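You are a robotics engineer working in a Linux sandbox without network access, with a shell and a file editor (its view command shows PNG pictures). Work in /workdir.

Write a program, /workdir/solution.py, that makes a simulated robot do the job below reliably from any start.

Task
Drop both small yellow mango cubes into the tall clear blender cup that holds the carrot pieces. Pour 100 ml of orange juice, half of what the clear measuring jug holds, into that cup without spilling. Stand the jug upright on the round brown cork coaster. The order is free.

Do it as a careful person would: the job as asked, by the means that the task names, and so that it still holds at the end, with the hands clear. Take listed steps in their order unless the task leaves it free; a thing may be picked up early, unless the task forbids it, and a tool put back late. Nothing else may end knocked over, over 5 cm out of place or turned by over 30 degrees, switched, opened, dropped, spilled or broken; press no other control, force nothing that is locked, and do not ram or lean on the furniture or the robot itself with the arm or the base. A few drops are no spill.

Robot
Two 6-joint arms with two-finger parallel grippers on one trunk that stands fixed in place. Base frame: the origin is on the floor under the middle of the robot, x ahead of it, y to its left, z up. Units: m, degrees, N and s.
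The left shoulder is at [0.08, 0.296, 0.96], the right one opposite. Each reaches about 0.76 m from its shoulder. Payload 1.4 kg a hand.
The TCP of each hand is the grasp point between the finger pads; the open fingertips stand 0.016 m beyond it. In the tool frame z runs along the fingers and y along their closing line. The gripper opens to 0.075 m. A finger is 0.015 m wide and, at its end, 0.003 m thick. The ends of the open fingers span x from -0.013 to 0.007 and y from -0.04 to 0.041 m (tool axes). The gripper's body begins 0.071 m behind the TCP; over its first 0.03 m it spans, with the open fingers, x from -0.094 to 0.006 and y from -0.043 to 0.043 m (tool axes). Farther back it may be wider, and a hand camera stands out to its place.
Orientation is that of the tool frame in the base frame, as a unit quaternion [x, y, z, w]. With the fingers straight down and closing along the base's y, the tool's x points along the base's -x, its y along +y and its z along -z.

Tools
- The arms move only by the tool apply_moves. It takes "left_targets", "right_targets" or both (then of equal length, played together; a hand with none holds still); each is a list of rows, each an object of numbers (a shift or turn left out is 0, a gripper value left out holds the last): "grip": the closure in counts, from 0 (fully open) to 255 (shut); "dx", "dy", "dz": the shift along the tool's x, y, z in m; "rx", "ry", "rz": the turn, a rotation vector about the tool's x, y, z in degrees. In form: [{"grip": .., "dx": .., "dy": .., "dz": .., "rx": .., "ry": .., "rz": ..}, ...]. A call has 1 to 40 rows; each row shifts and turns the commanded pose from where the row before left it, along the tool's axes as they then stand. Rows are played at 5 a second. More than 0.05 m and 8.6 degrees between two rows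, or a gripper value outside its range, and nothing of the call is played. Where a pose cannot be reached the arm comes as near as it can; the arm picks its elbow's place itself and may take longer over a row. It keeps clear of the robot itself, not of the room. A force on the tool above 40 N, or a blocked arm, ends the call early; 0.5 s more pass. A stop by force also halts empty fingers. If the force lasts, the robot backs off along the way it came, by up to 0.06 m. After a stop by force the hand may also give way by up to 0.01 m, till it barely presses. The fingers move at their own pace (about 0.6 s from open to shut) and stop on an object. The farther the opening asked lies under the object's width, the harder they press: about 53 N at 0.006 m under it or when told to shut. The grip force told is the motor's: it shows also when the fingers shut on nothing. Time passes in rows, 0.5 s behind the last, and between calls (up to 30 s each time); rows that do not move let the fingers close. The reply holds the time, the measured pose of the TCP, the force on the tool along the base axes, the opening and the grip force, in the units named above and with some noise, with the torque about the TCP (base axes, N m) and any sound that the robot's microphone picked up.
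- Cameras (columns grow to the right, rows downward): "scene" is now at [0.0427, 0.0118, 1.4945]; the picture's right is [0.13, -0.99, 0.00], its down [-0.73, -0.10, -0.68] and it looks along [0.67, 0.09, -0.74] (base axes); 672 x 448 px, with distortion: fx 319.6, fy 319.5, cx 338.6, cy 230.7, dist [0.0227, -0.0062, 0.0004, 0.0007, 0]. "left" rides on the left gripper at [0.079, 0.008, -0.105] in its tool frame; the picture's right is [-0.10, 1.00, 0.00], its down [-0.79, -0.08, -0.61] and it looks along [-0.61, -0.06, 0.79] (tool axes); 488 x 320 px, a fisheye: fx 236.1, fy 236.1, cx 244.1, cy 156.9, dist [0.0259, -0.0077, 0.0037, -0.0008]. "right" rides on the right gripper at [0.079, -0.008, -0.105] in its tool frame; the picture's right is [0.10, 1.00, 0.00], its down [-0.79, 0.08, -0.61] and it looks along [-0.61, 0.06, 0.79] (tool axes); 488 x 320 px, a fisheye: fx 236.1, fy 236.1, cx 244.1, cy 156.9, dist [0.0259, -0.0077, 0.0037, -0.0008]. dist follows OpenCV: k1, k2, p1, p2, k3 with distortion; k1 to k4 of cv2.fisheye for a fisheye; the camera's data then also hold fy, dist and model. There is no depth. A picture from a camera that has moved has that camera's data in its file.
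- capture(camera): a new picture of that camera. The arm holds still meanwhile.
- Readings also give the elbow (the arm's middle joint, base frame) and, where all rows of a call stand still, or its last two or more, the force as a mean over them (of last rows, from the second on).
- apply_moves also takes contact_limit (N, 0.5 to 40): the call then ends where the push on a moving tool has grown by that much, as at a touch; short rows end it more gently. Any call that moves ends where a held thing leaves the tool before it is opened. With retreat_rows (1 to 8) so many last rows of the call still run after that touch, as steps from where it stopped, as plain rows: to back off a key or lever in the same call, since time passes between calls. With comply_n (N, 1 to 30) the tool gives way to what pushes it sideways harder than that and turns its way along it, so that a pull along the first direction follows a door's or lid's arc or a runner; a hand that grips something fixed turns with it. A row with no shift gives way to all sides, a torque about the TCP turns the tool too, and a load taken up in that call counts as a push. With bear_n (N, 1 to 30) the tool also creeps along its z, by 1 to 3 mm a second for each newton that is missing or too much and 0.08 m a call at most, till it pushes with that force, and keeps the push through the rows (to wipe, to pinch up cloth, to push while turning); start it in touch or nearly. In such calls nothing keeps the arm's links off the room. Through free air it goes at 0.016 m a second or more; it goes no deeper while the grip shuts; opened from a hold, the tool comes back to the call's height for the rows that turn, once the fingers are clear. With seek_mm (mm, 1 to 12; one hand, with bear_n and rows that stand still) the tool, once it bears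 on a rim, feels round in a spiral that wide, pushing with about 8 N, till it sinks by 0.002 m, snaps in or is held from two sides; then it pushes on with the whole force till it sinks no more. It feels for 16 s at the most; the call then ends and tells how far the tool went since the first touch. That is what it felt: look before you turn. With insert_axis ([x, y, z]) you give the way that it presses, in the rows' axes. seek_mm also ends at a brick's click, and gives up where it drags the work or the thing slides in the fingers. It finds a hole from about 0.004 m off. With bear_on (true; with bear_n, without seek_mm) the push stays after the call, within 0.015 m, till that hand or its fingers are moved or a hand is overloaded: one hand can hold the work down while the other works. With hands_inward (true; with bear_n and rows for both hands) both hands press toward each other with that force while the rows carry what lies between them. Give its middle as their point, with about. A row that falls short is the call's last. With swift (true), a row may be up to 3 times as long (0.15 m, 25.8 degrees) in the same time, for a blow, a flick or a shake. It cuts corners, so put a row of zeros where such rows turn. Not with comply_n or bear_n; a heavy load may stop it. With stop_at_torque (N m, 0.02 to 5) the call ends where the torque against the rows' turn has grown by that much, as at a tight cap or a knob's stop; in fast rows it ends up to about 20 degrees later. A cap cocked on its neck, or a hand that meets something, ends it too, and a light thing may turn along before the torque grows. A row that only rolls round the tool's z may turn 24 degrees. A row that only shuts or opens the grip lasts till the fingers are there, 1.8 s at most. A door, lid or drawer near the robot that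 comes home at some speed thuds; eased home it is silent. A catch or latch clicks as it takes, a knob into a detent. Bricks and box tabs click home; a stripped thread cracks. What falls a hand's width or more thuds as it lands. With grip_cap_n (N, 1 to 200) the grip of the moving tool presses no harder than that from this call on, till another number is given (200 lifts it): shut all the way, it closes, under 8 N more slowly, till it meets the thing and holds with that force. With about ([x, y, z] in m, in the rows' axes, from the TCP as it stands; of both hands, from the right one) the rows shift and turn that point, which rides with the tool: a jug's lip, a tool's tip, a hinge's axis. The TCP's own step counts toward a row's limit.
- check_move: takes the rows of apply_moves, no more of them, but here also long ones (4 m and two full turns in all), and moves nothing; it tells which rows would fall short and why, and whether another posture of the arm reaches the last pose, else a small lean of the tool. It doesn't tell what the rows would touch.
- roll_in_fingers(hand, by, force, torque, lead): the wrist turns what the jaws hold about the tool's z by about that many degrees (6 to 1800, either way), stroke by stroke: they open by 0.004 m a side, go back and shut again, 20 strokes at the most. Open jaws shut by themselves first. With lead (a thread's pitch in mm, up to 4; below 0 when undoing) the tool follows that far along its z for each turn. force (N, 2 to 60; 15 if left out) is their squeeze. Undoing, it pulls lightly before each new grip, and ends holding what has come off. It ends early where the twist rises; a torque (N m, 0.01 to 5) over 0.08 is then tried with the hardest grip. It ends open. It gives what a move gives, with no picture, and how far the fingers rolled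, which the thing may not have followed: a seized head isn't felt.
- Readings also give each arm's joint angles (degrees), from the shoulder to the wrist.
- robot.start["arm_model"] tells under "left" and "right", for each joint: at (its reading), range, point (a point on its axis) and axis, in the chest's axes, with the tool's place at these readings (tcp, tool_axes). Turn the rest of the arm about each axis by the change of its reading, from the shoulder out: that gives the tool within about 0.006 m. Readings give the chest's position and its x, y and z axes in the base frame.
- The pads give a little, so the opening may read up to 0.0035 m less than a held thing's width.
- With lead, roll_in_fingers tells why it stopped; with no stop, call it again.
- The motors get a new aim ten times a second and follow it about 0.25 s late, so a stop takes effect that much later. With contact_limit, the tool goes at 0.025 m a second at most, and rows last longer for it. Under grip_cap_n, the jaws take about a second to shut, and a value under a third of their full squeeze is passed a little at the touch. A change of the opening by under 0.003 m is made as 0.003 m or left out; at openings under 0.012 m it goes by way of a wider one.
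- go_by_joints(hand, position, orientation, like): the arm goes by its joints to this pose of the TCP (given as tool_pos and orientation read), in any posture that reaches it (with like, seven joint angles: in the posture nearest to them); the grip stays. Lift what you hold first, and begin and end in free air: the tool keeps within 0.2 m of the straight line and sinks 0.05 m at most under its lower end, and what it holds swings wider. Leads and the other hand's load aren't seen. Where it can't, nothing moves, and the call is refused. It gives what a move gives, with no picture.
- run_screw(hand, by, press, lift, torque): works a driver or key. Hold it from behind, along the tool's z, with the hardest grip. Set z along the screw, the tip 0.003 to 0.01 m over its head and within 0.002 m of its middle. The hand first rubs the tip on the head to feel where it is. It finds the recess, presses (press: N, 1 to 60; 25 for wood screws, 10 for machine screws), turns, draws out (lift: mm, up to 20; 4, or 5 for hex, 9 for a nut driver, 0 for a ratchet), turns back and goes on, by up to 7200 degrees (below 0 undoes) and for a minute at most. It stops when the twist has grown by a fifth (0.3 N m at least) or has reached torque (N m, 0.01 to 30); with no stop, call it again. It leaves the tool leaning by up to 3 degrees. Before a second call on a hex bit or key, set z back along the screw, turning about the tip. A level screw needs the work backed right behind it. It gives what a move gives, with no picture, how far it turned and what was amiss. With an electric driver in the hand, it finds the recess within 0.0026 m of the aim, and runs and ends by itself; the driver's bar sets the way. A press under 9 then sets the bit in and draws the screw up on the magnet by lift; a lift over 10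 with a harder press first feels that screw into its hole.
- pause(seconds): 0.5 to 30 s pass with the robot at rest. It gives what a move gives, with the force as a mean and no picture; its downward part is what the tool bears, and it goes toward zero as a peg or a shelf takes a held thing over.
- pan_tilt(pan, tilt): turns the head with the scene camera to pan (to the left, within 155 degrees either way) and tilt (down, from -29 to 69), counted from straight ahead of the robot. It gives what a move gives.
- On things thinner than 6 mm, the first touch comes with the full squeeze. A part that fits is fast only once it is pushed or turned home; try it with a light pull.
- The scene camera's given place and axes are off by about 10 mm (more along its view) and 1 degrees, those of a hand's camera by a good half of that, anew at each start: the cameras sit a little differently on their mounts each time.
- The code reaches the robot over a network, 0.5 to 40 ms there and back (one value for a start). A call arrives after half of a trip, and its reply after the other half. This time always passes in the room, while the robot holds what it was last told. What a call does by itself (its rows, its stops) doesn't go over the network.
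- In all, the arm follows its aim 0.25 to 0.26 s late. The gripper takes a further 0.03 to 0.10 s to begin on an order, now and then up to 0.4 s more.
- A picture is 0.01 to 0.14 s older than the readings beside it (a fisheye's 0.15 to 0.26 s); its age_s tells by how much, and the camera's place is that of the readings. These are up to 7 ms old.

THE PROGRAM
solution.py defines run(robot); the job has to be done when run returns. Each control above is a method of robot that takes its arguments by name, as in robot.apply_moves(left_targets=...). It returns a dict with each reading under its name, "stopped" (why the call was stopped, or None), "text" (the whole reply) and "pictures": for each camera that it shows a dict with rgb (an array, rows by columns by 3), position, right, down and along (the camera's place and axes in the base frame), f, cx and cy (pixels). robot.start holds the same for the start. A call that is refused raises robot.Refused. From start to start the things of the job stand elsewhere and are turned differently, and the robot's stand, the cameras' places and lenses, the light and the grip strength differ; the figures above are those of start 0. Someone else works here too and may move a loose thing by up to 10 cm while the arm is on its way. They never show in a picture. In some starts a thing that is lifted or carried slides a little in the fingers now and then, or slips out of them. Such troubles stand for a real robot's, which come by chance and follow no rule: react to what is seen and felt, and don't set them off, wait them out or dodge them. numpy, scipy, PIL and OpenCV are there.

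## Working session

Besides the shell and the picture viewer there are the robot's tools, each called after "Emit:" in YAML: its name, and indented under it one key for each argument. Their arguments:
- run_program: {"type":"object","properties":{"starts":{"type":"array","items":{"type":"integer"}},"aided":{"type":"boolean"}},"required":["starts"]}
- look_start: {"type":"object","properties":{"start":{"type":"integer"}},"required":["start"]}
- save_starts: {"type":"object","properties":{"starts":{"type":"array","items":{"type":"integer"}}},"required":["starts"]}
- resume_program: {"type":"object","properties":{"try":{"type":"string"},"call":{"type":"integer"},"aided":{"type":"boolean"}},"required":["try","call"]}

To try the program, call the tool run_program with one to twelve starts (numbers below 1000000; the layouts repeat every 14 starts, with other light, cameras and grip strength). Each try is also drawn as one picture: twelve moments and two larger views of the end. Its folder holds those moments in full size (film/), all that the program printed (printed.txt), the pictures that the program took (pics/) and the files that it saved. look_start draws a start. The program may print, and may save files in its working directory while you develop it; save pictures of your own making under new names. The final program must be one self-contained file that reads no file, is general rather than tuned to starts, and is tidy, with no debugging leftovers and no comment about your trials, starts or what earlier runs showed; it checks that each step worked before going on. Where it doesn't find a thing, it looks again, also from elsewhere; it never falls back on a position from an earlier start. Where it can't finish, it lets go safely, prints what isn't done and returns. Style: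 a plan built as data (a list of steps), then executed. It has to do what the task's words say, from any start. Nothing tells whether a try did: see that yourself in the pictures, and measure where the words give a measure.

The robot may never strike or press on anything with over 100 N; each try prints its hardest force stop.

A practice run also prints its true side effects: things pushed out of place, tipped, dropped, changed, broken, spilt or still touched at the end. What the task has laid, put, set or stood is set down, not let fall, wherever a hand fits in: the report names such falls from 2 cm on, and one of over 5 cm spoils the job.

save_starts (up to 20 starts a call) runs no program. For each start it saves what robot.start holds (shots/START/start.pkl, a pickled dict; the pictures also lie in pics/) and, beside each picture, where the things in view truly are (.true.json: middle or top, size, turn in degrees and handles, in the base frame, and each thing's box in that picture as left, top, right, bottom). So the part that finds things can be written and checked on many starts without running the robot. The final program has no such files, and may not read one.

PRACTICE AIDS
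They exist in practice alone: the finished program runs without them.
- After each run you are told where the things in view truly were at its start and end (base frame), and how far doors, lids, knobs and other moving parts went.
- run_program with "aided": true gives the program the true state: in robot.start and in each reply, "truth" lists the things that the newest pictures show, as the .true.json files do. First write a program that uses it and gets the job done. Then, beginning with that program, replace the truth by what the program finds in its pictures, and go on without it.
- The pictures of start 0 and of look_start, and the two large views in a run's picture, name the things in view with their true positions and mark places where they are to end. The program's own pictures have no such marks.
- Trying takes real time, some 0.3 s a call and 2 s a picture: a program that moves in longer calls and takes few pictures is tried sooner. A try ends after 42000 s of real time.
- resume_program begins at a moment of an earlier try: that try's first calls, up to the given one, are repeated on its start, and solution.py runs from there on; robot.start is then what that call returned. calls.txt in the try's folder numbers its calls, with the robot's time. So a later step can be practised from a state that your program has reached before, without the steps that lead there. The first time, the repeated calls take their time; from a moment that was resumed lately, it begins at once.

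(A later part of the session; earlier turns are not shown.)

```bash
cd /workdir/dev; cat parts/40_arm.py parts/60_plan.py hooks.py e3.py nocubes.py
```

```text
# ---------------------------------------------------------------- the arms

HAND = np.array([[-.002, .02, .002, .012], [-.002, -.02, .002, .012], [-.017, .028, -.03, .024],
                 [-.017, -.028, -.03, .024], [-.02, .03, -.068, .03], [-.02, -.03, -.068, .03],
                 [-.068, .03, -.07, .03], [-.068, -.03, -.07, .03], [-.044, 0, -.115, .045],
                 [-.044, 0, -.166, .05], [-.1, 0, -.166, .04], [.035, 0, -.125, .015],
                 [.087, 0, -.115, .026]])       # balls (x, y, z, r) round fingers, wrist and, last, the camera
TIP = np.array([.006, 0, .016])     # the lowest point of the fingers when they point down and ahead
JUG_BALLS = np.array([[0, 0, .055, .055], [0, 0, .105, .064], [.088, 0, .05, .02], [.088, 0, .11, .02],
                      [-.058, 0, .135, .014]])
GIVE = np.radians([0, 2.2, 3.8, 17, 17, 15])    # how far each joint yields to the full jug, per metre of lever
ROOM, CLEAR = 4, .025                           # degrees kept from joint limits, metres kept from things


class Arm:
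    """One arm: takes poses in the map's frame and allows for how far it truly lies from its readings."""

    def __init__(self, job, side):
        self.job, self.side, self.kin = job, side, Kinematics(job.reading, side)
        self.sign = 1 if side == 'left' else -1
        self.command = self.goal = self.read()
        self.mount = self.told_mount = inv(self.command) @ View(job.reading['pictures'][side]).told
        self.bias = np.zeros(12)        # six joint offsets, then a shift and a turn of the tool
        self.doubt = np.diag(np.repeat([.035, .008, .012], [6, 3, 3]) ** 2)
        self.cube = None                # the tool pose at which it took the cube that it holds
        self.jug = None                 # the jug's pose in the tool frame while this hand has it
        self.load = 0.                  # the weight that it bears, in full jugs
        self.trim = np.zeros(6)         # what settling has added to the joints' aims
        self.home = pose(aim(-10 * self.sign, 56), [.24, .47 * self.sign, 1.11])

    def sense(self, name):
        return np.array(self.job.reading[f'{self.side}_{name}'])

    def read(self):
        return pose(Rotation.from_quat(self.sense('orientation')).as_matrix(), self.sense('tool_pos'))

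    def _effect(self, T):
        return np.c_[self.kin.jacobian(T), np.eye(6)]

    def where(self):
        T = self.read()
        return nudged(T, self._effect(T) @ self.bias)

    def as_read(self, T):
        return nudged(T, -self._effect(nudged(T, -self._effect(T) @ self.bias)) @ self.bias)

    def is_home(self):
        return norm(gap(self.where(), self.home)[:3]) < .04

    def snap(self):
        view = View(self.job.robot.capture(camera=self.side)['pictures'][self.side])
        view.read = view.told @ inv(self.told_mount)
        return view

    def place(self, view):
        """Give a picture of this hand its true pose, as far as the map shows it."""
        view.told = view.read @ self.mount
        view.T = nudged(view.read, self._effect(view.read) @ self.bias) @ self.mount
        return self.job.map.locate(view)

    def learn(self, view):
        """Update the bias from a located picture (a Kalman step)."""
        H = self._effect(view.read)
        P = self.doubt + np.diag(np.repeat([.007, .001, .002], [6, 3, 3]) ** 2)
        gain = P @ H.T @ inv(H @ P @ H.T + np.diag(np.repeat([.0003, .001], 3) ** 2))
        self.bias = self.bias + gain @ (gap(view.T @ inv(self.mount), view.read) - H @ self.bias)
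        self.doubt = P - gain @ H @ P

    def look(self):
        view = self.snap()
        if self.place(view):
            self.learn(view)
        return view

    def _send(self, rows, aims, **options):
        """Play rows that lead through these aims, and keep track of the command if they end early."""
        reply = self.job.reading = self.job.robot.apply_moves(**{f'{self.side}_targets': rows}, **options)
        short = re.search(r'row (\d+):.*?short by ([\d.]+) m and ([\d.]+)', reply['text'])
        self.command, now = aims[-1], self.read()
        if reply['stopped']:
            self.command = now
        elif short:
            T = aims[int(short[1]) - 1]
            self.command = pose((now if float(short[3]) else T)[:3, :3], (now if float(short[2]) else T)[:3, 3])
        else:
            return
        self.goal, self.trim = self.where(), np.zeros(6)
        raise Trouble(reply['stopped'] or f'the {self.side} arm fell short')

    def _aim_for(self, T):
        """The command that brings the tool to T, against the sag under its load."""
        T = self.as_read(T)
        q = self.kin.solve(T)[0] + self.trim
        if self.load:
            lever = T[:3, :3] @ put(self.jug, .045 * UP)
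            q = q + self.load * GIVE * (self.kin.jacobian(T).T @ np.r_[UP, np.cross(lever, UP)])
        q[2] = max(q[2], np.radians(9) - self.kin.crook)
        return self.kin.tool(np.clip(q, self.kin.low + .01, self.kin.high - .01))

    def follow(self, poses, step=.03, turn=7., rest=0):
        """Go through these poses in straight lines, easing in and out, by at most step and turn a row."""
        path = np.concatenate([line(A, B) for A, B in zip([self.goal] + list(poses), poses)])
        aims = [self.command] + [self._aim_for(T) for T in path]
        hops = np.array([gap(B, A) for A, B in zip(aims, aims[1:])])
        run = np.r_[0, np.cumsum(np.maximum(norm(hops[:, :3], axis=1) / step,
                                            np.degrees(norm(hops[:, 3:], axis=1)) / turn) + 1e-9)]
        count = int(run[-1]) + 3
        pace = np.minimum(np.minimum(np.arange(count), np.arange(count)[::-1]) + 1, 3)
        places = np.interp(np.cumsum(pace) / pace.sum() * run[-1], run, np.arange(len(run))) * (1 - 1e-9)
        aims = [nudged(aims[int(k)], hops[int(k)] * (k % 1)) for k in np.r_[places, [places[-1]] * rest]]
        steps = [gap(inv(A) @ B, np.eye(4)) for A, B in zip([self.command] + aims, aims)]
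        rows = [dict(zip(('dx', 'dy', 'dz', 'rx', 'ry', 'rz'), np.r_[d[:3], np.degrees(d[3:])].tolist())) for d in steps]
        for i in range(0, len(rows), 40):
            self._send(rows[i:i + 40], aims[i:i + 40])
        self.goal = path[-1]

    def settle(self, T, within=.0018):
        """Go to T, and push on against the joints' friction and sag until the tool is there."""
        most = .024 + .04 * self.load
        self.follow([T], .01, 3)
        for _ in range(3):
            off = gap(self.as_read(T), self.read())
            if norm(off[:3]) < within and norm(off[3:]) < 7 * within:
                break
            lag = self.kin.solve(self.as_read(T))[0] - self.kin.solve(self.read())[0]
            self.trim = np.clip(self.trim + .9 * lag, -most, most)
            self.follow([T], .01, 3)

    def grip(self, opening, force=200):
        if not opening or abs(self.sense('opening') - opening) > .004:
            with suppress(Trouble):
                self._send([{'grip': round(255 * (1 - opening / .075))}, {'dz': 0.}], [self.command] * 2, grip_cap_n=force)
        if opening and self.sense('opening') < opening - .006:
            raise Trouble(f'the {self.side} fingers did not open')
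        return float(self.sense('opening'))

    def shut(self):
        """Close the empty fingers, so that they hide less of the camera's view."""
        if self.sense('opening') > .003:
            self.grip(0, 10)

    def balls(self, T, jug=None):
        """Balls round the hand, what it holds and the forearm, at tool poses: their middles and radii."""
        own = HAND if jug is None else np.r_[HAND, np.c_[put(jug, JUG_BALLS[:, :3]), JUG_BALLS[:, 3]]]
        middles = own[:, :3] @ np.swapaxes(T[..., :3, :3], -1, -2) + T[..., None, :3, 3]
        return np.concatenate([middles, self.kin.forearm(self.kin.solve(T)[0])], -2), np.r_[own[:, 3], [.05] * 4]

    def room(self, T):
        """The degrees left to the nearest joint limit at tool poses."""
        T = np.array(T)
        T[..., :3, 3] -= self.bias[6:9]
        T[..., :3, :3] = rot(-self.bias[9:]) @ T[..., :3, :3]
        return self.kin.solve(T, self.bias[:6])[1]

    def stand_off(self, T, away, high):
        """A pose so far behind and above T, with the fingers raised as far as the arm's reach demands."""
        ahead = bearing(T[:3, 2])
        poses = np.array([pose(spin(toward(ahead - 90), up) @ T[:3, :3], T[:3, 3] + high * UP - away * toward(ahead))
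                          for up in range(30)])
        return poses[np.minimum(self.room(poses), ROOM + 1).argmax()]

    def clearance(self, T, jug=None):
        other = self.job.other(self)
        balls = self.balls(T, jug)
        return np.minimum(self.job.clearance(*balls), balls_apart(*balls, *other.balls(other.where(), other.jug)))

    def route(self, goal):
        """The poses of a short clear way to the goal (A* over a lattice); a held jug stays upright."""
        nodes = [self.goal, goal]
        for T, back, rise in itertools.product(nodes[:2], (0, .05, .12), (0, .04, .1)):
            nodes.append(shifted(T, rise * UP - back * toward(bearing(T[:3, 2]))))
        for swing, far, z in itertools.product(range(-75, 76, 15), (.28, .38, .48, .56), (1.02, 1.07, 1.125, 1.18)):
            turns = [aim(swing, 20), aim(swing, 45)] if self.jug is None else \
                [spin(UP, swing + off - bearing(goal[:3, 2])) @ goal[:3, :3] for off in (-30, 0, 30)]
            nodes += [pose(R, at(self.kin.base + far * toward(swing), z)) for R in turns]
        nodes = np.array(nodes)
        room, clear = self.room(nodes), self.clearance(nodes, self.jug)

        def allowed(poses):
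            """Near the two ends, as little leeway will do as they have themselves."""
            away = norm(poses[:, None, :3, 3] - nodes[:2, :3, 3], axis=-1)
            need = np.minimum(CLEAR, (clear[:2] - .004 + .2 * away).min(1))
            return (self.room(poses) > min(ROOM, *room[:2] - 1)) & (self.clearance(poses, self.jug) > need)

        def length(a, b):
            d = gap(nodes[a], nodes[b])
            return norm(d[:3]) + .1 * norm(d[3:]) + .03

        usable, done, queue = np.flatnonzero(allowed(nodes)), set(), [(0, 0, [0])]
        while queue:
            _, spent, way = heapq.heappop(queue)
            if way[-1] in done or len(way) > 1 and not allowed(line(nodes[way[-2]], nodes[way[-1]])).all():
                continue
            if way[-1] == 1:
                return nodes[way[1:]]
            done.add(way[-1])
            for i in set(usable) - done:
                cost = spent + length(way[-1], i)
                heapq.heappush(queue, (cost + (i != 1) * length(i, 1), cost, way + [i]))
        raise Trouble(f'the {self.side} arm has no clear way')

    def travel(self, goal):
        self.trim = np.zeros(6)
        self.follow(self.route(goal), *((.03, 7) if self.jug is None else (.018, 5)))

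    def carry(self, jug):
        self.travel(jug @ inv(self.jug))


def balls_apart(middles, radii, others, their_radii):
    """The least gap between each set of balls and one other set."""
    return (norm(middles[..., None, :] - others, axis=-1) - radii[:, None] - their_radii).min((-1, -2))


# ---------------------------------------------------------------- the plan

Step = namedtuple('Step', 'words act done tries')
PLAN = [
    Step('find where the cameras and hands truly are', Job.calibrate, Job.calibrated, 2),
    Step('drop both mango cubes into the blender cup', Job.drop_cube, Job.cubes_are_in, 10),
    Step(f'pour {POUR_ML} ml of juice into the blender cup', Job.pour, Job.juice_is_poured, 6),
    Step('stand the jug on the coaster', Job.put_jug_away, Job.jug_is_on_coaster, 7),
    Step('draw the hands clear', Job.park, Job.parked, 2),
]


def run(robot):
    job = Job(robot)
    mishaps = Trouble, robot.Refused, ValueError, IndexError, cv2.error

    def works(step):
        try:
            step.act(job)
            return step.done(job)
        except mishaps as mishap:
            print(f'Trying to {step.words}: {mishap}.')
        with suppress(*mishaps):
            job.regroup()
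        return False

    for step in PLAN:
        can_begin = job.calibrated() or step is PLAN[0]
        if not (can_begin and any(works(step) for _ in range(step.tries))):
            print(f'Not done: {step.words}.')
            with suppress(*mishaps):
                job.let_go()
    print(f'Cubes dropped: {job.dropped}. Juice poured, as seen in the jug: {job.poured:.0f} ml.')

# ---- development hooks
import pickle, traceback
OUT, SEEN, CALLS = [], [], []
np.set_printoptions(precision=1, suppress=True, linewidth=200)
U6 = np.array([1e3] * 3 + [57.3] * 3)
def say(*a): OUT.append(' '.join(f'{x:.4g}' if isinstance(x, (float, np.floating)) else str(x) for x in a))
def things(r, name): return [o for o in r.get('truth') or [] if o['name'] == name]
class Spy:
    def __init__(s, robot): s._r = robot; s.start = robot.start; s.Refused = robot.Refused; s.n = 0; s.last = robot.start
    def __getattr__(s, name):
        def call(**kw):
            r = getattr(s._r, name)(**kw); s.n += 1; s.last = r
            CALLS.append(dict({k: v for k, v in r.items() if k != 'pictures'}, n=s.n, name=name, kw=kw, at=[f.name for f in traceback.extract_stack() if f.name not in ('g', 'call', 'run')][-5:]))
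            if r['stopped'] or 'out of reach' in r['text'] or 'sound' in r['text'] or 'heard' in r['text']:
                say('  #%d' % s.n, r['stopped'], [l for l in r['text'].split('\n') if 'reach' in l or 'sound' in l or 'heard' in l])
            return r
        return call
_vi = View.__init__
def _view(self, p):
    _vi(self, p); self.raw = p; self.call = SPY.n; self.truth = SPY.last.get('truth'); self.tag = ''; SEEN.append(self)
View.__init__ = _view
def dev(fn):
    def run(robot):
        global SPY
        SPY = Spy(robot)
        try: fn(SPY)
        except Exception: say(traceback.format_exc()); print(OUT[-1][-600:])
        pickle.dump([{k: x for k, x in v.__dict__.items() if k not in ('rgb', 'stone', 'hidden', 'warm', 'tint')} for v in SEEN], open('views.pkl', 'wb'))
        pickle.dump(CALLS, open('calls.pkl', 'wb'))
        open('out.txt', 'w').write('\n'.join(OUT) + '\n')
    return run

def trace(owner, name, fmt):
    f = owner[name] if isinstance(owner, dict) else getattr(owner, name)
    def g(*a, **k):
        r = f(*a, **k)
        try: t = fmt(r, *a, **k)
        except Exception as e: t = ['fmt', repr(e)]
        if t is not None: say('#%d' % SPY.n, name, *t)
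        return r
    if isinstance(owner, dict): owner[name] = g
    else: setattr(owner, name, g)
def tj():
    j = things(SPY.last, 'measuring jug')
    return j and 'TRUE %s %s %s' % (np.array(j[0]['centre']) * 1e3, j[0]['yaw'], j[0]['tilt']) or ''
def inhand(jug):
    G = inv(jug); az = bearing(G[:3, 3]); side = 1 if wrap(az - bearing(G[:3, 2])) > 0 else -1
    return 'az %.1f side %d' % (az, side), gap(pose(spin(UP, -az), [0, 0, 0]) @ G, rim_grasp(0, side)) * U6
def tagged(v, **k): v.__dict__.update(k); return ''
G_ = globals()
trace(Arm, 'place', lambda r, a, v: (tagged(v, mount=a.mount, side=a.side, jug=None if a.job.holder() is None else a.job.holder().where() @ a.job.holder().jug, cup=a.job.cup) or None) if r and norm(gap(v.T @ inv(a.mount), nudged(v.read, a._effect(v.read) @ a.bias))[:3]) < .006 or a.job.counter is None else [tagged(v, mount=a.mount, side=a.side, jug=None if a.job.holder() is None else a.job.holder().where() @ a.job.holder().jug, cup=a.job.cup), a.side, r and len(v.ties[0]), gap(v.T @ inv(a.mount), nudged(v.read, a._effect(v.read) @ a.bias)) * U6 if r else ''])
trace(Arm, 'grip', lambda r, a, o, f=200: [a.side, o, f, '->', r, a.sense('finger_force'), gap(a.where(), a.goal) * U6] if o == 0 and f != 10 or a.jug is not None else None)
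trace(Job, 'calibrate', lambda r, j: [gap(j.map.view.T, j.map.view.told) * U6] + [gap(a.where(), a.read()) * U6 for a in j.arms])
trace(Job, 'survey', lambda r, j: [tagged(r, tag='survey', counter=j.counter), 'cup', j.cup * 1e3, 'juice', j.juice * 1e3, 'coaster', j.coaster is not None and j.coaster * 1e3, 'cubes', *[p[:2] * 1e3 for p in j.loose_cubes(r)]])
trace(Job, 'cup_is_unmoved', lambda r, j, vs: None if j.cup is None or r and not vs[0].fisheye else [tagged(vs[0], tag='cup'), r, j.cup * 1e3] + ['%s %.2f' % ((p - j.cup) * 1e3, s) for p, s in [fit_cup([v], j.cup) for v in vs]])
trace(Job, 'jug_is_unmoved', lambda r, j, vs, h: [r, h] + ['%s %.2f' % ((p - j.juice) * 1e3, s) for p, s in [fit_juice([v], j.juice, j.foot, (4, 2.5)) for v in vs]])
def tc(p):
    o = min(things(SPY.last, 'mango piece'), key=lambda o: norm(p - o['centre']), default=None)
    return o and 'TRUE %s %s %s' % (np.array(o['centre']) * 1e3, o['yaw'] % 180, o['tilt']) or ''
trace(Job, 'cube_grasp', lambda r, j, b, *a, **k: [r[0].side, 'heading %.0f pitch %.0f' % (bearing(r[1][:3, 2]), np.degrees(np.arcsin(-r[1][2, 2]))), 'tip z %.1f' % (put(r[1], TIP)[2] * 1e3)])
trace(G_, 'fit_block', lambda r, *a: [tagged(SEEN[-1], tag='cube', block=r[0]), r[0][:3, 3] * 1e3, 'yaw %.0f tilt %.0f miss %.2f' % (bearing(r[0][:3, 0]) % 180, tilt_of(r[0]), r[1] * 1e3), tc(r[0][:3, 3])])
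trace(G_, 'find_handle', lambda r, vs, p, *a: [tagged(vs[-1], tag='inspect', juice=p), len(vs), '%.0f lead %.2f' % r, p * 1e3, '%.1f ml' % juice_ml(p[2]), tj()])
trace(G_, 'find_rim', lambda r, v, g, p, s: [tagged(v, tag='held', guess=g, found=r[0], grip=p, spread=s), '%.2f' % r[1], *inhand(inv(v.T @ inv(v.mount)) @ r[0]), put(r[0], [.0185, 0, .0725]) * 1e3, 'yaw %.0f tilt %.1f' % (bearing(r[0][:3, 0]), tilt_of(r[0])), tj()])
trace(G_, 'measure_juice', lambda r, v, j, ml: [tagged(v, tag='wedge', jug=j, ml=r[0], off=r[1]), '%.1f ml' % r[0], r[1] * 1e3, '%.2f tilt %.1f' % (r[2], tilt_of(j)), 'lip', (put(j, LIP) - at(v.cup, 1.09)) * 1e3, tj()[-3:]])
trace(Job, 'plan_lifts', lambda r, j, *a: [r[0].side, inhand(inv(r[1]))[0], 'pours', r[2], r[3][:3, 3] * 1e3, '%.0f' % bearing(r[3][:3, 0])])
trace(Job, 'pour_way', lambda r, j, a, g, least=0: None if least == 0 else [r[0], r[1], r[2] is not None and (r[2] @ j.other(a).mount)[:3, 3] * 1e3])
trace(Job, 'stand_jug', lambda r, j, a, s: [s[:3, 3] * 1e3, 't', j.reading['clock']])
_tr = Trouble.__init__
def _t(self, *a): say('#%d' % SPY.n, 'TROUBLE', *a); _tr(self, *a)
Trouble.__init__ = _t
_rg = Job.regroup
def _loud(f):
    def g(*a):
        try: return f(*a)
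        except Trouble: raise
        except Exception: say(traceback.format_exc()); raise
    return g
PLAN[:] = [s._replace(act=_loud(s.act), done=_loud(s.done)) for s in PLAN]
Job.regroup = _loud(Job.regroup)
run = dev(run)
del PLAN[1]
```

```bash
cd /workdir/dev; head -c 29000 parts/50_job.py
```

```text
# ---------------------------------------------------------------- ways to hold and tip the jug

def rim_grasp(azimuth, side):
    """The tool's pose in the jug's frame, pinching the wall so far round from the handle (side 1: jug on the right)."""
    return pose(spin(toward(azimuth + 90), 2.2) @ aim(azimuth - 82 * side, 30), .0575 * toward(azimuth) + .133 * UP)


def tipped_jug(cup, way, tilt):
    """The jug's pose, tipped toward a heading; its lip comes over the cup as its wall clears the cup's rim."""
    R = spin(toward(way + 90), tilt) @ spin(UP, way + 180)
    back, high = (np.interp(tilt, [0, 30, 50, 64], v) for v in ([.08, .054, .027, .022], [.02, .04, .033, .022]))
    return pose(R, at(cup, TABLE + CUP_H + high) - back * toward(way) - R @ LIP)


def standing(place, yaw, z=TABLE):
    return pose(spin(UP, yaw), at(place, z))


def tilt_of(jug):
    return np.degrees(np.arccos(min(jug[2, 2], 1)))


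def weight(ml):
    """The weight of the jug with this much juice, in full jugs."""
    return .38 + .62 * ml / 200


def brim_tilt(ml):
    """The tilt at which this much juice just reaches the lip."""
    return 71.4 - (ml - 100) / ML_PER_DEGREE


GRASPS = [(azimuth * way, side) for azimuth in (27, 36, 45, 65, 85, 105, 125) for way in (1, -1) for side in (1, -1)]
TILTS = 0, 15, 30, 42, 54, 66, 78
ML_PER_DEGREE = 11.8
HOVER = .035 * UP


# ---------------------------------------------------------------- the job

class Job:
    def __init__(self, robot):
        self.robot, self.reading = robot, robot.start
        self.arms = [Arm(self, 'left'), Arm(self, 'right')]
        self.map = self.counter = self.clutter = None
        self.cup = self.cup_view = self.coaster = self.juice = self.handle = None
        self.floor = np.full(GRID.shape[:2], TABLE)
        self.foot = TABLE       # the height that the jug stands at
        self.dropped = 0        # cubes let go over the cup
        self.tried = []         # places at which a cube was sought
        self.poured = 0.        # ml
        self.way = None         # the heading that the jug is tipped toward, while it is

    def other(self, arm):
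        return self.arms[arm is self.arms[0]]

    def holder(self):
        return next((arm for arm in self.arms if arm.jug is not None), None)

    def held_ml(self):
        return juice_ml(self.juice[2])

    def clearance(self, middles, radii, with_jug=True, with_clutter=True):
        """The least gap from each set of balls to the counter, the trunk, the cup and the standing jug."""
        posts = [((0, 0), .11, 1.6)]
        if self.cup is not None:
            posts.append((self.cup, CUP_R + .002, TABLE + CUP_H))
        if with_jug and self.juice is not None and self.holder() is None:
            place, top = self.juice[:2], self.foot + JUG_H
            if self.handle is None:
                posts.append((place, .108, top))
            else:
                posts += [(place + out * toward(self.handle)[:2], r, top) for out, r in ((0, .061), (.085, .025), (-.05, .02))]
        floor = self.floor[cell(middles)] if with_clutter else TABLE
        least = np.where(middles[..., 0] > .2, middles[..., 2] - floor, 1)
        for place, r, top in posts:
            out, over = norm(middles[..., :2] - place, axis=-1) - r, middles[..., 2] - top
            least = np.minimum(least, np.where((out > 0) & (over > 0), np.hypot(out, over), np.maximum(out, over)))
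        return (least - radii).min(-1)

    # ------------------------------------------------------------ looking

    def calibrate(self):
        """Draw both arms back, make the map, and find where the cameras and hands truly are."""
        shots = []
        for arm in self.arms:
            y, views = arm.goal[1, 3], [arm.snap()]
            arm.follow([pose(aim(0, 78), [min(arm.goal[0, 3], .27), y, 1.04]),
                        pose(aim(-15 * arm.sign, 62), [.25, .33 * arm.sign, 1.09])])
            views.append(arm.snap())
            arm.follow([arm.home])
            views.append(arm.snap())
            arm.mount = find_mount(views, arm.told_mount, float(arm.sense('opening')))
            shots += [(arm, view) for view in views]
        self.robot.pan_tilt(pan=0, tilt=48)
        self.map = Map(View(self.robot.capture(camera='scene')['pictures']['scene']))
        shots = [(arm, view) for arm, view in shots if arm.place(view)]
        if len({arm.side for arm, _ in shots}) < 2:
            raise Trouble("a hand camera's pictures don't match the counter")
        self.map.level([view for _, view in shots])
        for arm, view in shots:
            arm.learn(view)
            arm.goal = arm.where()
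        flat = np.concatenate([hit(self.map.view.T, view.ties[1]) for _, view in shots])
        hull = cv2.convexHull(np.stack(cell(flat)[::-1], -1).astype(np.int32))
        self.counter = cv2.fillConvexPoly(np.zeros(GRID.shape[:2], np.uint8), hull, 1) > 0

    def calibrated(self):
        return self.counter is not None

    def overview(self):
        view = View(self.robot.capture(camera='scene')['pictures']['scene'])
        view.T = view.told @ inv(self.map.view.told) @ self.map.view.T
        if norm(gap(view.told, self.map.view.told)) > .002:
            self.map.locate(view)
        return view

    def viewpoints(self):
        """Pictures of the counter: from the head, and then, for as long as more are asked for, from elsewhere."""
        yield self.overview()
        for arm in self.arms:
            if arm.jug is None:
                yield arm.look()
                with suppress(Trouble):
                    arm.travel(pose(aim(-25 * arm.sign, 52), [.34, .26 * arm.sign, 1.14]))
                    view = arm.look()
                    arm.travel(arm.home)
                    yield view
        for pan in 25, -25:
            self.robot.pan_tilt(pan=pan, tilt=50)
            view = self.overview()
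            self.robot.pan_tilt(pan=0, tilt=48)
            yield view

    def seek(self, name, finder, first=None):
        """What the finder finds, and in which view."""
        for view in itertools.chain([first] if first else [], self.viewpoints()):
            found = finder(view)
            if found is not None:
                return found, view
        raise Trouble(f'{name} is not to be seen')

    def park(self, but=None):
        for arm in self.arms:
            if arm is not but and arm.jug is None and not arm.is_home():
                arm.travel(arm.home)

    def parked(self):
        return all(arm.is_home() for arm in self.arms)

    def survey(self):
        """With the hands drawn back, find the cup, the jug, the coaster, and what else lies about."""
        self.park()
        view = self.overview()
        if not self.cup_is_unmoved([view]):
            self.cup, self.cup_view = self.seek('the blender cup', find_cup, view)
        juice, juice_view = self.seek('the jug', lambda v: find_discs(v)[0], view)
        coaster = find_discs(view)[1]
        if coaster is not None and norm(coaster - juice[:2]) > .03:
            self.coaster = coaster
        elif self.coaster is not None and norm(self.coaster - juice[:2]) > .1:
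            self.coaster = None
        on_coaster = self.coaster is not None and norm(self.coaster - juice[:2]) < .045
        self.foot = TABLE + COASTER_H * on_coaster
        eye = juice_view.T[:3, 3]
        juice[:2] += (eye - juice)[:2] * (self.foot - TABLE) / (eye[2] - TABLE)
        if self.juice is None or norm(juice[:2] - self.juice[:2]) > .01:
            self.handle = None
        self.juice = juice
        things = ndimage.binary_opening(view.plan(np.abs(view.warm)) > .25, np.ones((5, 5)))
        things &= norm(GRID[..., :2] - 1.03 * juice[:2], axis=-1) > .085
        if self.coaster is not None:
            things &= norm(GRID[..., :2] - self.coaster, axis=-1) > .063
        self.clutter = CELL * ndimage.distance_transform_edt(~things)
        self.floor = np.where(self.clutter < .055, TABLE + .05, TABLE)
        return view

    def check_coaster(self):
        """Bring the coaster's place up to date, though the jug may hide part of it; True if it has hardly moved."""
        known = self.coaster

        def coaster_in(view):
            if known is not None:
                place, seen = fit_coaster([view], known, (3, 2.5))
                if seen > .3 and norm(place - known) < .005:
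                    return known
            return find_discs(view)[1]

        self.coaster = self.seek('the coaster', coaster_in)[0]
        return known is not None and norm(self.coaster - known) < .005

    def cup_is_unmoved(self, views):
        """Whether any of these pictures shows the cup where it was; its place is refined by those that do."""
        if self.cup is None:
            return False
        fits = [fit_cup([view], self.cup, (8, 4, 2.5) if view.fisheye else (3, 2.5)) for view in views]
        good = [view for view, (place, seen) in zip(views, fits) if seen > .25 and norm(place - self.cup) < .012]
        if good:
            self.cup = fit_cup([self.cup_view] + good, self.cup)[0]
        return bool(good)

    # ------------------------------------------------------------ the mango cubes

    def loose_cubes(self, view):
        """The cubes that a picture shows outside the cup and the juice, the least tried first."""
        hulls = [cv2.convexHull(view.pixels(X).astype(np.float32))
                 for X in (CUP_POINTS + at(self.cup, TABLE), standing_juice(self.juice, self.foot))]
        cubes = [(sum(norm(p - q) < .004 for q in self.tried), p) for p in find_cubes(view)
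                 if all(cv2.pointPolygonTest(hull, view.pixels(p).tolist(), False) < 0 for hull in hulls)]
        return [p for tries, p in sorted(cubes, key=lambda item: item[0]) if tries < (3 if self.dropped < 2 else 1)]

    def over_cup(self, arm, high):
        """The steepest tool pose that an arm can hold this high over the cup's mouth, or None."""
        heading = bearing(self.cup - arm.kin.base[:2])
        for pitch, off in itertools.product(range(45, -15, -5), (0, 20, -20)):
            low, top = (pose(aim(heading + off, pitch), at(self.cup, TABLE + CUP_H + z)) for z in (.025, .055))
            if arm.room([low, top]).min() > ROOM and arm.clearance(top) > .02:
                return shifted(low, (high - .025) * UP)
        return None

    def cube_grasp(self, block, arms, aligned=True):
        """The arm and tool pose that pinch a piece most steeply, most clearly and most squarely on its faces."""
        middle, options = block[:3, 3], []
        tip = at(middle, max(put(block, BLOCK)[:, 2].min() - ROUNDING, TABLE) + .005)
        headings, pitches = np.array(list(itertools.product(range(-100, 101, 5), range(32, 63, 2)))).T
        tools = np.array([pose(R, tip + at(.002 * R[:, 2], 0) - R @ TIP) for R in map(aim, headings, pitches)])
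        askew = np.degrees(np.arccos(np.minimum(np.abs(tools[:, :3, 1] @ block[:3, :3]), 1)))
        askew = (askew * [1.5, 1, 1] + [14, 0, 8]).min(1)       # the ends of the ridge hold better than its slopes
        for arm in arms:
            if self.over_cup(arm, .03) is None:
                continue
            room, (middles, radii) = arm.room(tools), arm.balls(tools)
            camera = middles[:, len(HAND) - 1]
            over = camera[:, 2] - np.where(self.clutter[cell(camera)] > .022, TABLE, BOARD) - .024
            clear = self.clearance(np.maximum(middles, [-9, -9, TABLE + .09]), radii, with_clutter=False)
            merit = .6 * pitches + 800 * np.minimum(clear, .025) + 1000 * np.minimum(over, .015) + np.minimum(room, 12)
            merit -= .1 * np.abs(headings - bearing(middle - arm.kin.base)) + aligned * (.5 * askew + .04 * askew ** 2)
            merit[(room < ROOM) | (clear < .005) | (over < 0)] = -np.inf
            if np.isfinite(merit.max()):
                options.append((merit.max(), arm, tools[merit.argmax()]))
        if not options:
            raise Trouble('a mango cube lies out of reach')
        return max(options, key=lambda option: option[0])[1:]

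    def pick_cube(self, cube, eye):
        """Take the cube that was seen from eye at about this place."""
        block, planes = pose(np.eye(3), cube), np.zeros((0, 4))
        self.tried.append(cube)

        def look(within):
            nonlocal block, planes
            sight = sight_cube(arm.look(), block[:3, 3], within)
            if sight is not None:
                planes = np.r_[planes, sight]
                block, miss = fit_block(planes, eye, cube)
            if sight is None or miss > .0016 or not TABLE < block[2, 3] < TABLE + .08:
                raise Trouble('the mango cube is not where it seemed to be')

        arm, grasp = self.cube_grasp(block, self.arms, aligned=False)
        arm.grip(.056)
        arm.travel(arm.stand_off(grasp, .045, .085))
        look(.04)
        arm, grasp = self.cube_grasp(block, self.arms)
        hold = grasp[:3, 3] - block[:3, 3]
        self.park(but=arm)
        arm.grip(.056)
        arm.travel(arm.stand_off(grasp, .01, .045))
        arm.settle(arm.stand_off(grasp, .003, .022), .004)
        look(.01)
        grasp = pose(grasp[:3, :3], block[:3, 3] + hold)
        arm.settle(grasp)
        width = arm.grip(0, 3)
        arm.follow([arm.stand_off(grasp, .005, .03), arm.stand_off(grasp, .015, .05)], .012)
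        if not .009 < width < .035 or arm.sense('opening') < .009:
            raise Trouble('the fingers did not get the mango cube')
        arm.cube = grasp

    def drop_cube(self):
        view = self.survey()
        if all(arm.cube is None for arm in self.arms):
            cube, view = self.seek('a mango cube', lambda v: next(iter(self.loose_cubes(v)), None), view)
            self.pick_cube(cube, view.T[:3, 3])
        arm = next(arm for arm in self.arms if arm.cube is not None)
        above = self.over_cup(arm, .055)
        if above is None:
            self.put_cube_back(arm)
            raise Trouble(f'the blender cup is out of the {self.side} arm\'s reach')
        arm.travel(above)
        if not self.cup_is_unmoved([arm.look(), self.overview()]):
            raise Trouble('the blender cup has moved')
        arm.settle(pose(above[:3, :3], at(self.cup, TABLE + CUP_H + .027)), .004)
        if arm.sense('opening') < .007:
            raise Trouble('the mango cube slipped out on the way')
        arm.grip(.05)
        arm.cube = None
        self.dropped += 1
        arm.follow([above], .015)

    def put_cube_back(self, arm):
        arm.travel(arm.stand_off(arm.cube, .01, .045))
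        arm.follow([shifted(arm.cube, .004 * UP)], .01)
        arm.grip(.056)
        arm.follow([arm.stand_off(arm.cube, .01, .05)], .015)
        arm.cube = None

    def cubes_are_in(self):
        return self.dropped >= 2 and not self.loose_cubes(self.survey())

    # ------------------------------------------------------------ choosing how to move the jug

    def ease(self, arm, grasp, jugs):
        """How easily an arm can take or leave the jug at these poses: 1 is well, under 0 not at all."""
        tools = np.array(jugs) @ grasp
        high = tools.copy()
        high[..., 2, 3] += .045
        room = np.minimum(arm.room(tools), arm.room(high))
        bent = np.degrees(np.abs(arm.kin.solve(tools)[0][..., 4]))
        clear = self.clearance(*arm.balls(tools), with_jug=False)
        return np.minimum.reduce([(room - ROOM) / 15, (clear - .012) / .03, (70 - bent) / 25, np.ones(room.shape)])

    def free_stands(self, places, z):
        """The jug's poses at these places that keep its handle off the cup."""
        jugs = np.array([standing(p, yaw, z) for p in places for yaw in range(0, 360, 10)])
        balls = JUG_BALLS[:, :3] @ np.swapaxes(jugs[:, :3, :3], 1, 2) + jugs[:, None, :3, 3]
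        off_cup = norm(balls[..., :2] - self.cup, axis=-1) - JUG_BALLS[:, 3] - CUP_R
        return jugs[(off_cup[:, 2] > .03) & (off_cup[:, 4] > .012) & (self.clutter[cell(balls[:, 2])] > .01)]

    def spare_stands(self):
        inland = CELL * ndimage.distance_transform_edt(np.pad(self.counter, 1))[1:-1, 1:-1]
        free = (inland > .08) & (self.clutter > .075) & (norm(GRID[..., :2] - self.cup, axis=-1) > .135)
        free &= (GRID[..., 0] < .65) & (np.abs(GRID[..., 1]) < .42)
        if self.coaster is not None:
            free &= norm(GRID[..., :2] - self.coaster, axis=-1) > .115
        return self.free_stands(GRID[::14, ::14][free[::14, ::14]], TABLE)

    def watch_pose(self, arm, grasp, way, least):
        """Where the other hand best sees the juice from the side during the pour: a merit and the tool pose."""
        helper = self.other(arm)
        jugs = np.array([tipped_jug(self.cup, way, tilt) for tilt in TILTS])
        deep = put(jugs[-2], [-.04, 0, .01])
        side, far, off = np.array(list(itertools.product(range(-90, 91, 10), (.24, .3, .36), (-30, -15, 0, 15, 30)))).T
        eyes = at(deep, TABLE + CUP_H - .005) - far[:, None] * toward(side)
        tools = np.array([pose(R, eye - R @ helper.mount[:3, 3]) for R, eye in zip((aim(a, 24) for a in side + off), eyes)])
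        beside = np.abs(toward(side + 90)[:, :2] @ (self.cup - deep[:2]))
        merit = np.minimum(beside, .12) / .06 - 1 - 2 * (far - .24) - np.abs(off) / 150
        merit[(helper.room(tools) < ROOM + 4) | (self.clearance(*helper.balls(tools), with_jug=False) < .03)] = -1
        theirs, their_radii = arm.balls(jugs @ grasp, inv(grasp))
        for i in np.argsort(-merit):
            if merit[i] > least and balls_apart(theirs, their_radii, *helper.balls(tools[i])).min() > .04:
                return merit[i], tools[i]
        return -1, None

    def pour_way(self, arm, grasp, least=0.):
        """The best heading to tip the jug toward: its ease, the heading, and the watching hand's pose."""
        ways = np.arange(-180, 180, 6)
        jugs = np.array([[tipped_jug(self.cup, way, tilt) for tilt in TILTS] for way in ways])
        ease = np.minimum((arm.room(jugs @ grasp).min(1) - ROOM - 4) / 15, 1)
        ease[self.clearance(*arm.balls(jugs @ grasp), with_jug=False).min(1) < .02 * (1 + least)] = -1
        best = least, None, None
        for i in np.flatnonzero(ease > least):
            merit, watch = self.watch_pose(arm, grasp, ways[i], least)
            if min(merit, ease[i]) > best[0]:
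                best = min(merit, ease[i]), ways[i], watch
        return best

    def plan_lifts(self, pour, held=None):
        """The fewest and easiest lifts that get the juice poured (if asked) and the jug onto the coaster.

        Returns the first of them: the arm, its grasp, whether it pours, and the poses that it may leave the jug in.
        """
        holds = [(arm, rim_grasp(*g), abs(g[0]) < 50) for arm in self.arms for g in GRASPS]
        if held:
            holds.append((held, inv(held.jug), False))
        spare, last = self.spare_stands(), self.free_stands([self.coaster], TABLE + COASTER_H)

        def price(ease):
            return np.where(ease > 0, .8 * (1 - ease) ** 2, np.inf)

        def prices(jugs):
            return np.array([price(self.ease(arm, grasp, jugs)) for arm, grasp, _ in holds])

        via = prices(spare) + 2 * np.maximum(.19 - norm(spare[:, :2, 3] - self.cup, axis=1), 0)
        leave, stands = np.c_[via, prices(last)], np.r_[spare, last]
        tipping = np.array([price(np.array(self.pour_way(arm, grasp)[0])) if pour and fit else np.inf
                            for arm, grasp, fit in holds])
        after = np.r_[np.full(len(spare), np.inf), np.zeros(len(last))]     # the cost from each stand on, once poured
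        before = np.full(len(stands), np.inf)
        for _ in range(3):
            emptied = (leave + after).min(1)
            filled = np.minimum((leave + before).min(1), tipping + emptied)
            after[:len(spare)] = (1 + via + emptied[:, None]).min(0)
            before[:len(spare)] = (1 + via + filled[:, None]).min(0)
        total = filled if pour else emptied
        if not held:
            total = total + prices([standing(self.juice, self.handle, self.foot)])[:, 0]
        i = len(holds) - 1 if held else total.argmin()
        if not np.isfinite(total[i]):
            raise Trouble('the jug cannot be brought to where it is needed')
        pours = pour and tipping[i] + emptied[i] <= filled[i]
        cost = leave[i] + (before if pour and not pours else after) + .3 * norm(stands[:, :2, 3] - self.juice[:2], axis=1)
        cost += .001 * np.degrees(np.abs(holds[i][0].kin.solve(stands @ holds[i][1])[0][:, 4]))
        return holds[i][0], holds[i][1], pours, stands[cost.argmin()]

    # ------------------------------------------------------------ handling the jug

    def inspect_jug(self):
        """Look at the standing jug from nearby, till its place and the way its handle points are sure."""
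        arms = sorted(self.arms, key=lambda a: norm(self.juice[:2] - a.kin.base[:2]))
        views = [self.overview()]
        for arm, back, round_by in itertools.product(arms, (.11, .03), (25, -25, 0, 50, -50)):
            heading = bearing(self.juice - arm.kin.base) + round_by
            poses = np.array([pose(aim(heading, pitch), at(self.juice, z) - (back + more) * toward(heading))
                              for z in (1.09, 1.12) for more in (0, .04) for pitch in (58, 52, 46, 40)])
            poses = poses[(arm.room(poses) > ROOM) & (self.clearance(*arm.balls(poses)) > CLEAR)]
            if not len(poses):
                continue
            self.park(but=arm)
            arm.shut()
            arm.travel(poses[0])
            views.append(arm.look())
            juice, seen = fit_juice(views, self.juice, self.foot)
            if seen < .4 or fit_juice(views[-1:], juice, self.foot, [2.5])[1] < .25:
                raise Trouble('the jug is no longer where it was')
            handle, lead = find_handle(views, juice, self.foot)
            if len(views) > 2 and lead > .18:
                self.juice, self.handle = juice, handle
                return
        raise Trouble("the jug's handle is not to be made out")

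    def see_held_jug(self, arm):
        """Bring the jug's pose in the fingers up to date; returns how far its foot has moved in them."""
        view = arm.look()
        tool = view.T @ inv(arm.mount)
        for wider in 1, 2.5:
            jug, score = find_rim(view, tool @ arm.jug, tool[:3, 3], HELD * wider)
            if score > .7:
                break
        if score < .45:
            raise Trouble('the jug is not to be made out in the fingers')
        before, arm.jug = arm.jug, inv(tool) @ jug
        return norm(gap(arm.jug, before)[:3])

    def jug_is_unmoved(self, views, if_hidden):
        for view in views:
            juice, seen = fit_juice([view], self.juice, self.foot, (4, 2.5))
            if seen > .3 and norm(juice - self.juice) < .007:
                return True
        return if_hidden and all(find_discs(view)[0] is None for view in views)

    def lift_jug(self, arm, grasp):
        jug = standing(self.juice, self.handle, self.foot)
        self.park(but=arm)
        arm.grip(.036)
        arm.travel(shifted(jug @ grasp, .05 * UP))
        arm.settle(shifted(jug @ grasp, .036 * UP), .004)
        found, score = find_rim(arm.look(), jug, put(jug, grasp[:3, 3]), STANDING)
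        if not self.jug_is_unmoved([self.overview(), self.other(arm).look()], score > .7 and norm(gap(found, jug)[:3]) < .008):
            raise Trouble('the jug is no longer where it was')
        arm.settle(shifted(jug @ grasp, .03 * UP), .003)
        arm.settle(shifted(jug @ grasp, .008 * UP), .003)
        arm.look()
        arm.settle(jug @ grasp)
        if not .002 < arm.grip(0, 40) < .012:
            raise Trouble("the fingers did not get the jug's wall")
        arm.jug, arm.load = inv(arm.where()) @ jug, weight(self.held_ml())
        arm.follow([shifted(arm.goal, .035 * UP)], .01)
        self.see_held_jug(arm)

    def stand_jug(self, arm, stand):
        """Set down the jug that hangs over a stand, and let go."""
        self.see_held_jug(arm)
        for _ in range(3):
            arm.settle(shifted(stand, .014 * UP) @ inv(arm.jug))
            if self.see_held_jug(arm) < .005:
                break
        arm.settle(shifted(stand, .005 * UP) @ inv(arm.jug))
        down = shifted(stand, -.001 * UP) @ inv(arm.jug)
        with suppress(Trouble):
            arm.follow([down], .003)
        arm.load, arm.trim = 0., np.zeros(6)
        with suppress(Trouble):
            arm.follow([down], .006, 1.5)
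        arm.grip(.036)
        arm.jug = None
        self.foot, self.handle, self.juice = stand[2, 3], bearing(stand[:3, 0]), at(stand[:3, 3], self.juice[2])
        arm.follow([shifted(down, .05 * UP)], .012)

    def take_jug(self, pour):
        """Pick the jug up by a hold that serves for pouring, or for reaching the coaster; restand it as need be."""
        for _ in range(4):
            self.survey()
            if self.coaster is None:
                self.check_coaster()
            self.inspect_jug()
            arm, grasp, pours, stand = self.plan_lifts(pour)
            self.lift_jug(arm, grasp)
            if pours or not pour:
                return arm
            arm.carry(shifted(stand, HOVER))
            self.stand_jug(arm, stand)
        raise Trouble('no hold on the jug serves')

    def put_jug_away(self):
        """Take the jug to the coaster, or to a place on the counter from which the next lift gets it there."""
        arm = self.holder() or self.take_jug(False)
        for _ in range(3):
            stand = self.plan_lifts(False, arm)[3]
            arm.carry(shifted(stand, HOVER))
            if stand[2, 3] == TABLE or self.check_coaster():
                return self.stand_jug(arm, stand)
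        raise Trouble('the coaster keeps moving')

    def jug_is_on_coaster(self):
        self.survey()
        return self.coaster is not None and norm(self.juice[:2] - self.coaster) < .016

    # ------------------------------------------------------------ pouring

    def tip(self, arm, tilt, turn, rest=0):
        """Tip the jug on to this tilt, by at most turn degrees a row."""
        start = tilt_of(arm.goal @ arm.jug)
        tilts = np.linspace(start, tilt, int(abs(tilt - start) / 6) + 2)[1:]
        arm.follow([tipped_jug(self.cup, self.way, t) @ inv(arm.jug) for t in tilts], .012, turn, rest)

    def read_juice(self, arm, ml):
        """Measure the juice with the other hand's camera; returns how far the jug is off its place, None if unseen."""
        ml, off, seen = measure_juice(self.other(arm).look(), arm.where() @ arm.jug, ml)
        if seen < .5 or norm(off) > .015:
            return None
        self.juice[2], arm.load = juice_level(ml), weight(ml)
        return off

    def poise(self, arm):
        """Hold the jug tipped over the cup, just short of pouring, and measure what it holds."""
        for _ in range(3):
            self.tip(arm, brim_tilt(self.held_ml()) - 8, 2, 2)
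            self.see_held_jug(arm)
            off = self.read_juice(arm, self.held_ml())
            if off is not None:
                arm.bias[6:9] += off
                arm.settle(tipped_jug(self.cup, self.way, brim_tilt(self.held_ml()) - 5) @ inv(arm.jug), .0025)
                arm.follow([arm.goal], rest=4)
                if self.read_juice(arm, self.held_ml()) is not None:
                    return
        raise Trouble('the juice in the tipped jug is not to be made out')

    def bring_jug_to_cup(self):
        arm = self.take_jug(True)
        helper = self.other(arm)
        _, way, watch = self.pour_way(arm, inv(arm.jug), -.3)
        if way is None:
            raise Trouble('the jug cannot be tipped over the cup from this hold')
        arm.carry(tipped_jug(self.cup, way, 0))
        helper.shut()
        helper.travel(watch)
        self.way = way
        for tilt in 0, 35:
            self.tip(arm, tilt, 2.5)
            self.see_held_jug(arm)
            if not self.cup_is_unmoved([helper.look()]):
                raise Trouble('the blender cup has moved')
            arm.settle(tipped_jug(self.cup, way, tilt) @ inv(arm.jug), .004)
        return arm

    def pour(self):
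        """Tip the jug on by ever smaller steps, till the juice in it has gone down by what is still owed."""
        arm = self.bring_jug_to_cup()
        self.poise(arm)
        scale = np.clip((2 * POUR_ML - self.poured) / self.held_ml(), .94, 1.06)    # the measure is good to 6 %
        full = self.poured + scale * self.held_ml()
        for _ in range(3):
            tilt = brim_tilt(self.held_ml()) - 2
            while self.poured < POUR_ML and tilt < TILTS[-1]:
                owed = POUR_ML + 3 - self.poured
                tilt += np.clip(.35 * owed / ML_PER_DEGREE, .2, 2.5)
                self.tip(arm, tilt, .3, 10)
                off = self.read_juice(arm, self.held_ml() - min(.3 * owed, 20))
                self.poured = full - scale * self.held_ml()
                if off is None or nor
```

```bash
cd /workdir/dev; tail -c +29001 parts/50_job.py
```

```text
m(off) > .008:
                    break
            self.poise(arm)
            self.poured = full - scale * self.held_ml()
            if self.poured > POUR_ML - 7:
                break
        self.right_jug(arm)
        self.park()

    def right_jug(self, arm):
        if self.way is not None:
            self.tip(arm, 0, 3)
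            self.way = None

    def juice_is_poured(self):
        return self.poured > POUR_ML - 12

    # ------------------------------------------------------------ after trouble

    def regroup(self):
        """Stand a held jug on the nearest free part of the counter, and get both hands clear."""
        for arm in self.arms:
            if arm.sense('opening') < (.002 if arm.cube is None else .007):
                arm.jug, arm.cube, arm.load = None, None, 0.
            if arm.jug is None and arm.cube is None and arm.clearance(arm.where()) < CLEAR:
                with suppress(Trouble):
                    arm.grip(max(arm.sense('opening'), .036))
                    arm.follow([arm.stand_off(arm.goal, 0, .05)], .012)
        arm = self.holder()
        if arm:
            self.right_jug(arm)
            with suppress(Trouble):
                self.park()
            stands = self.spare_stands()
            ease = self.ease(arm, inv(arm.jug), stands)
            stand = stands[(np.minimum(ease, .6) - norm(stands[:, :2, 3] - self.juice[:2], axis=1)).argmax()]
            arm.carry(shifted(stand, HOVER))
            self.stand_jug(arm, stand)
        self.way = None
        self.park()

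    def let_go(self):
        self.regroup()
        for arm in self.arms:
            if arm.cube is not None:
                self.put_cube_back(arm)
        self.park()
```

```bash
cd /workdir; ls; ls -d */011_start13 2>/dev/null; cat dev/short.sh; dev/short.sh 011_start13 | head -70; cat dev/lab.py dev/ed.py
```

```text
dev
pics
runs
shots
solution.py
start0
runs/011_start13
#!/bin/bash
# short view of a dev log
for r in "$@"; do echo "== $r"; grep -v "find_handle  2\|place \|find_rim\|jug_is_unmoved True\|grip [a-z]* 0.036\|survey\|fit_block" /workdir/runs/$r/out.txt | awk '/measure_juice/{printf "%s%s@%s ", (m?"":$1" ml: "), $3, gensub(/.*tilt ([0-9.]+).*/,"\\1",1); m=1; next} {if(m) print ""; m=0; print substr($0,1,140)} END{if(m) print ""}'; done
== 011_start13
#13 cube_grasp right heading 0 pitch 36 tip z 926.8
#16 cube_grasp right heading -10 pitch 36 tip z 925.8
#22 grip right 0 3 -> 0.0203 17.1 [ 3.7  0.3 -0.9 -0.1 -1.  -0.2]
#26 cup_is_unmoved  True [578.5   3.1] [0.4 1.6] 0.20 [-0.2 -0. ] 0.66
#33 cube_grasp right heading 5 pitch 48 tip z 926.8
#36 cube_grasp right heading 5 pitch 48 tip z 925.8
#42 grip right 0 3 -> 0.0226 2.0 [ 2.3  0.5  1.3  0.1 -0.6  0.1]
  #44 stopped in row 11 (right hand): the held thing left the tool; the commanded pose is now the measured one ['heard: thud']
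#44 TROUBLE stopped in row 11 (right hand): the held thing left the tool; the commanded pose is now the measured one
#46 TROUBLE a mango cube lies out of reach
#47 TROUBLE a mango cube lies out of reach
#48 TROUBLE a mango cube lies out of reach
#51 TROUBLE a mango cube lies out of reach
#58 cube_grasp right heading 65 pitch 52 tip z 926.8
#61 TROUBLE a mango cube lies out of reach
#68 cube_grasp right heading 5 pitch 36 tip z 926.8
#70 cube_grasp right heading 10 pitch 36 tip z 929.9
#74 TROUBLE the mango cube is not where it seemed to be
#82 cube_grasp right heading 5 pitch 38 tip z 926.8
#84 cube_grasp right heading 35 pitch 34 tip z 934.5
#88 TROUBLE the mango cube is not where it seemed to be
#97 cube_grasp right heading 5 pitch 32 tip z 926.8
#99 cube_grasp right heading 20 pitch 32 tip z 926.6
#103 TROUBLE the mango cube is not where it seemed to be
#112 find_handle  3 79 lead 0.64 [555.1 217.1  33.4] 222.3 ml TRUE [562. 225. 972.] 79.0 0
#112 plan_lifts left az -27.0 side 1 pours False [436. 152. 900.] 100
#127 grip left 0 40 -> 0.0074 46.2 [ 1.6 -3.3  3.7 -0.9 -0.7 -0.6]
#144 stand_jug [436. 152. 900.] t 226.4
#152 find_handle  3 104 lead 0.88 [438.8 147.7  32.4] 214.3 ml TRUE [439. 157. 972.] 104.0 0
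#152 plan_lifts right az 27.0 side 1 pours True [ 517.5 -196.2  906. ] 80
#167 grip right 0 40 -> 0.0086 37.4 [ 1.6 -2.9 -0.9 -0.2 -0.2 -0.1]
#169 pour_way 0.6211 -48 [ 174.2  119.7 1085. ]
#174 cup_is_unmoved  True [578.6   3.1] [-11.   3.] 0.47
#179 cup_is_unmoved  True [578.6   3.1] [ 2.4 -0.8] 0.54
#185 ml: 207.5@53.5 207.7@57.1 208.5@62.2 199.2@64.4 185.7@66.4 142.5@69.3 132.9@70.4 120.1@71.1 106.5@71.6 107.4@71.9 111.0@71.9 102.3@71.9 104.1@63.9 109.4@66.4 
#220 plan_lifts right az 26.9 side 1 pours False [ 517.5 -196.2  906. ] 80
#232 stand_jug [ 517.5 -196.2  906. ] t 385.7
import glob,pickle,json,time,sys
for f in sorted(glob.glob('/workdir/dev/parts/*.py')): exec(compile(open(f).read(),f,'exec'))
from common import tile,save,start,truth,thing
from vis import zoom
np.set_printoptions(precision=1,suppress=True,linewidth=170)
U6=np.array([1e3]*3+[57.3]*3)
def views(run):
    out=[]
    for d in pickle.load(open(glob.glob(f'/workdir/runs/{run}/views.pkl')[-1],'rb')):
        v=View(d['raw']);v.__dict__.update(d);out.append(v)
    return out
def show(v,k=1):
    im=np.clip(v.rgb,0,255).astype(np.uint8);im=np.ascontiguousarray(im[::-1,::-1] if v.fisheye else cv2.resize(im,(480,320),interpolation=cv2.INTER_AREA))
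    if k!=1: im=cv2.resize(im,None,fx=k,fy=k,interpolation=cv2.INTER_AREA)
    cv2.putText(im,f'{v.call} {v.tag}',(3,12),0,.4,(0,255,0));return im
def calls(run): return pickle.load(open(glob.glob(f'/workdir/runs/{run}/calls.pkl')[-1],'rb'))
BOX=np.array(list(itertools.product((-1,1),repeat=3)))
def edges(B): return np.concatenate([np.linspace(B[i],B[j],8) for i in range(8) for j in range(i) if bin(i^j).count('1')==1])
def commands(run,s,side):
    st=start(s);k=Kinematics(st,side);T=pose(Rotation.from_quat(st[side+'_orientation']).as_matrix(),st[side+'_tool_pos']);out=[]
    for c in calls(run):
        rows=c['kw'].get(side+'_targets')
        if rows:
            Q=[]
            for r in rows:
                d=np.array([r.get(n,0) for n in ('dx','dy','dz','rx','ry','rz')]);T=T@pose(rot(np.radians(d[3:])),d[:3]);Q.append(k.solve(T)[0])
            M=pose(Rotation.from_quat(c[side+'_orientation']).as_matrix(),c[side+'_tool_pos'])
            out.append((c,np.degrees(Q),np.degrees(k.solve(M)[0]),T,M))
    return out
def sub(p,a,b):
    import glob; p=glob.glob('/workdir/dev/parts/'+p+'*')[0] if p[0].isdigit() else p
    s=open(p).read(); assert a in s,(p,a); open(p,'w').write(s.replace(a,b))
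def between(p,a,b,new):
    import glob; p=glob.glob('/workdir/dev/parts/'+p+'*')[0] if p[0].isdigit() else p
    s=open(p).read(); i=s.index(a); j=s.index(b,i+1) if b else len(s); open(p,'w').write(s[:i]+new+s[j:])
```

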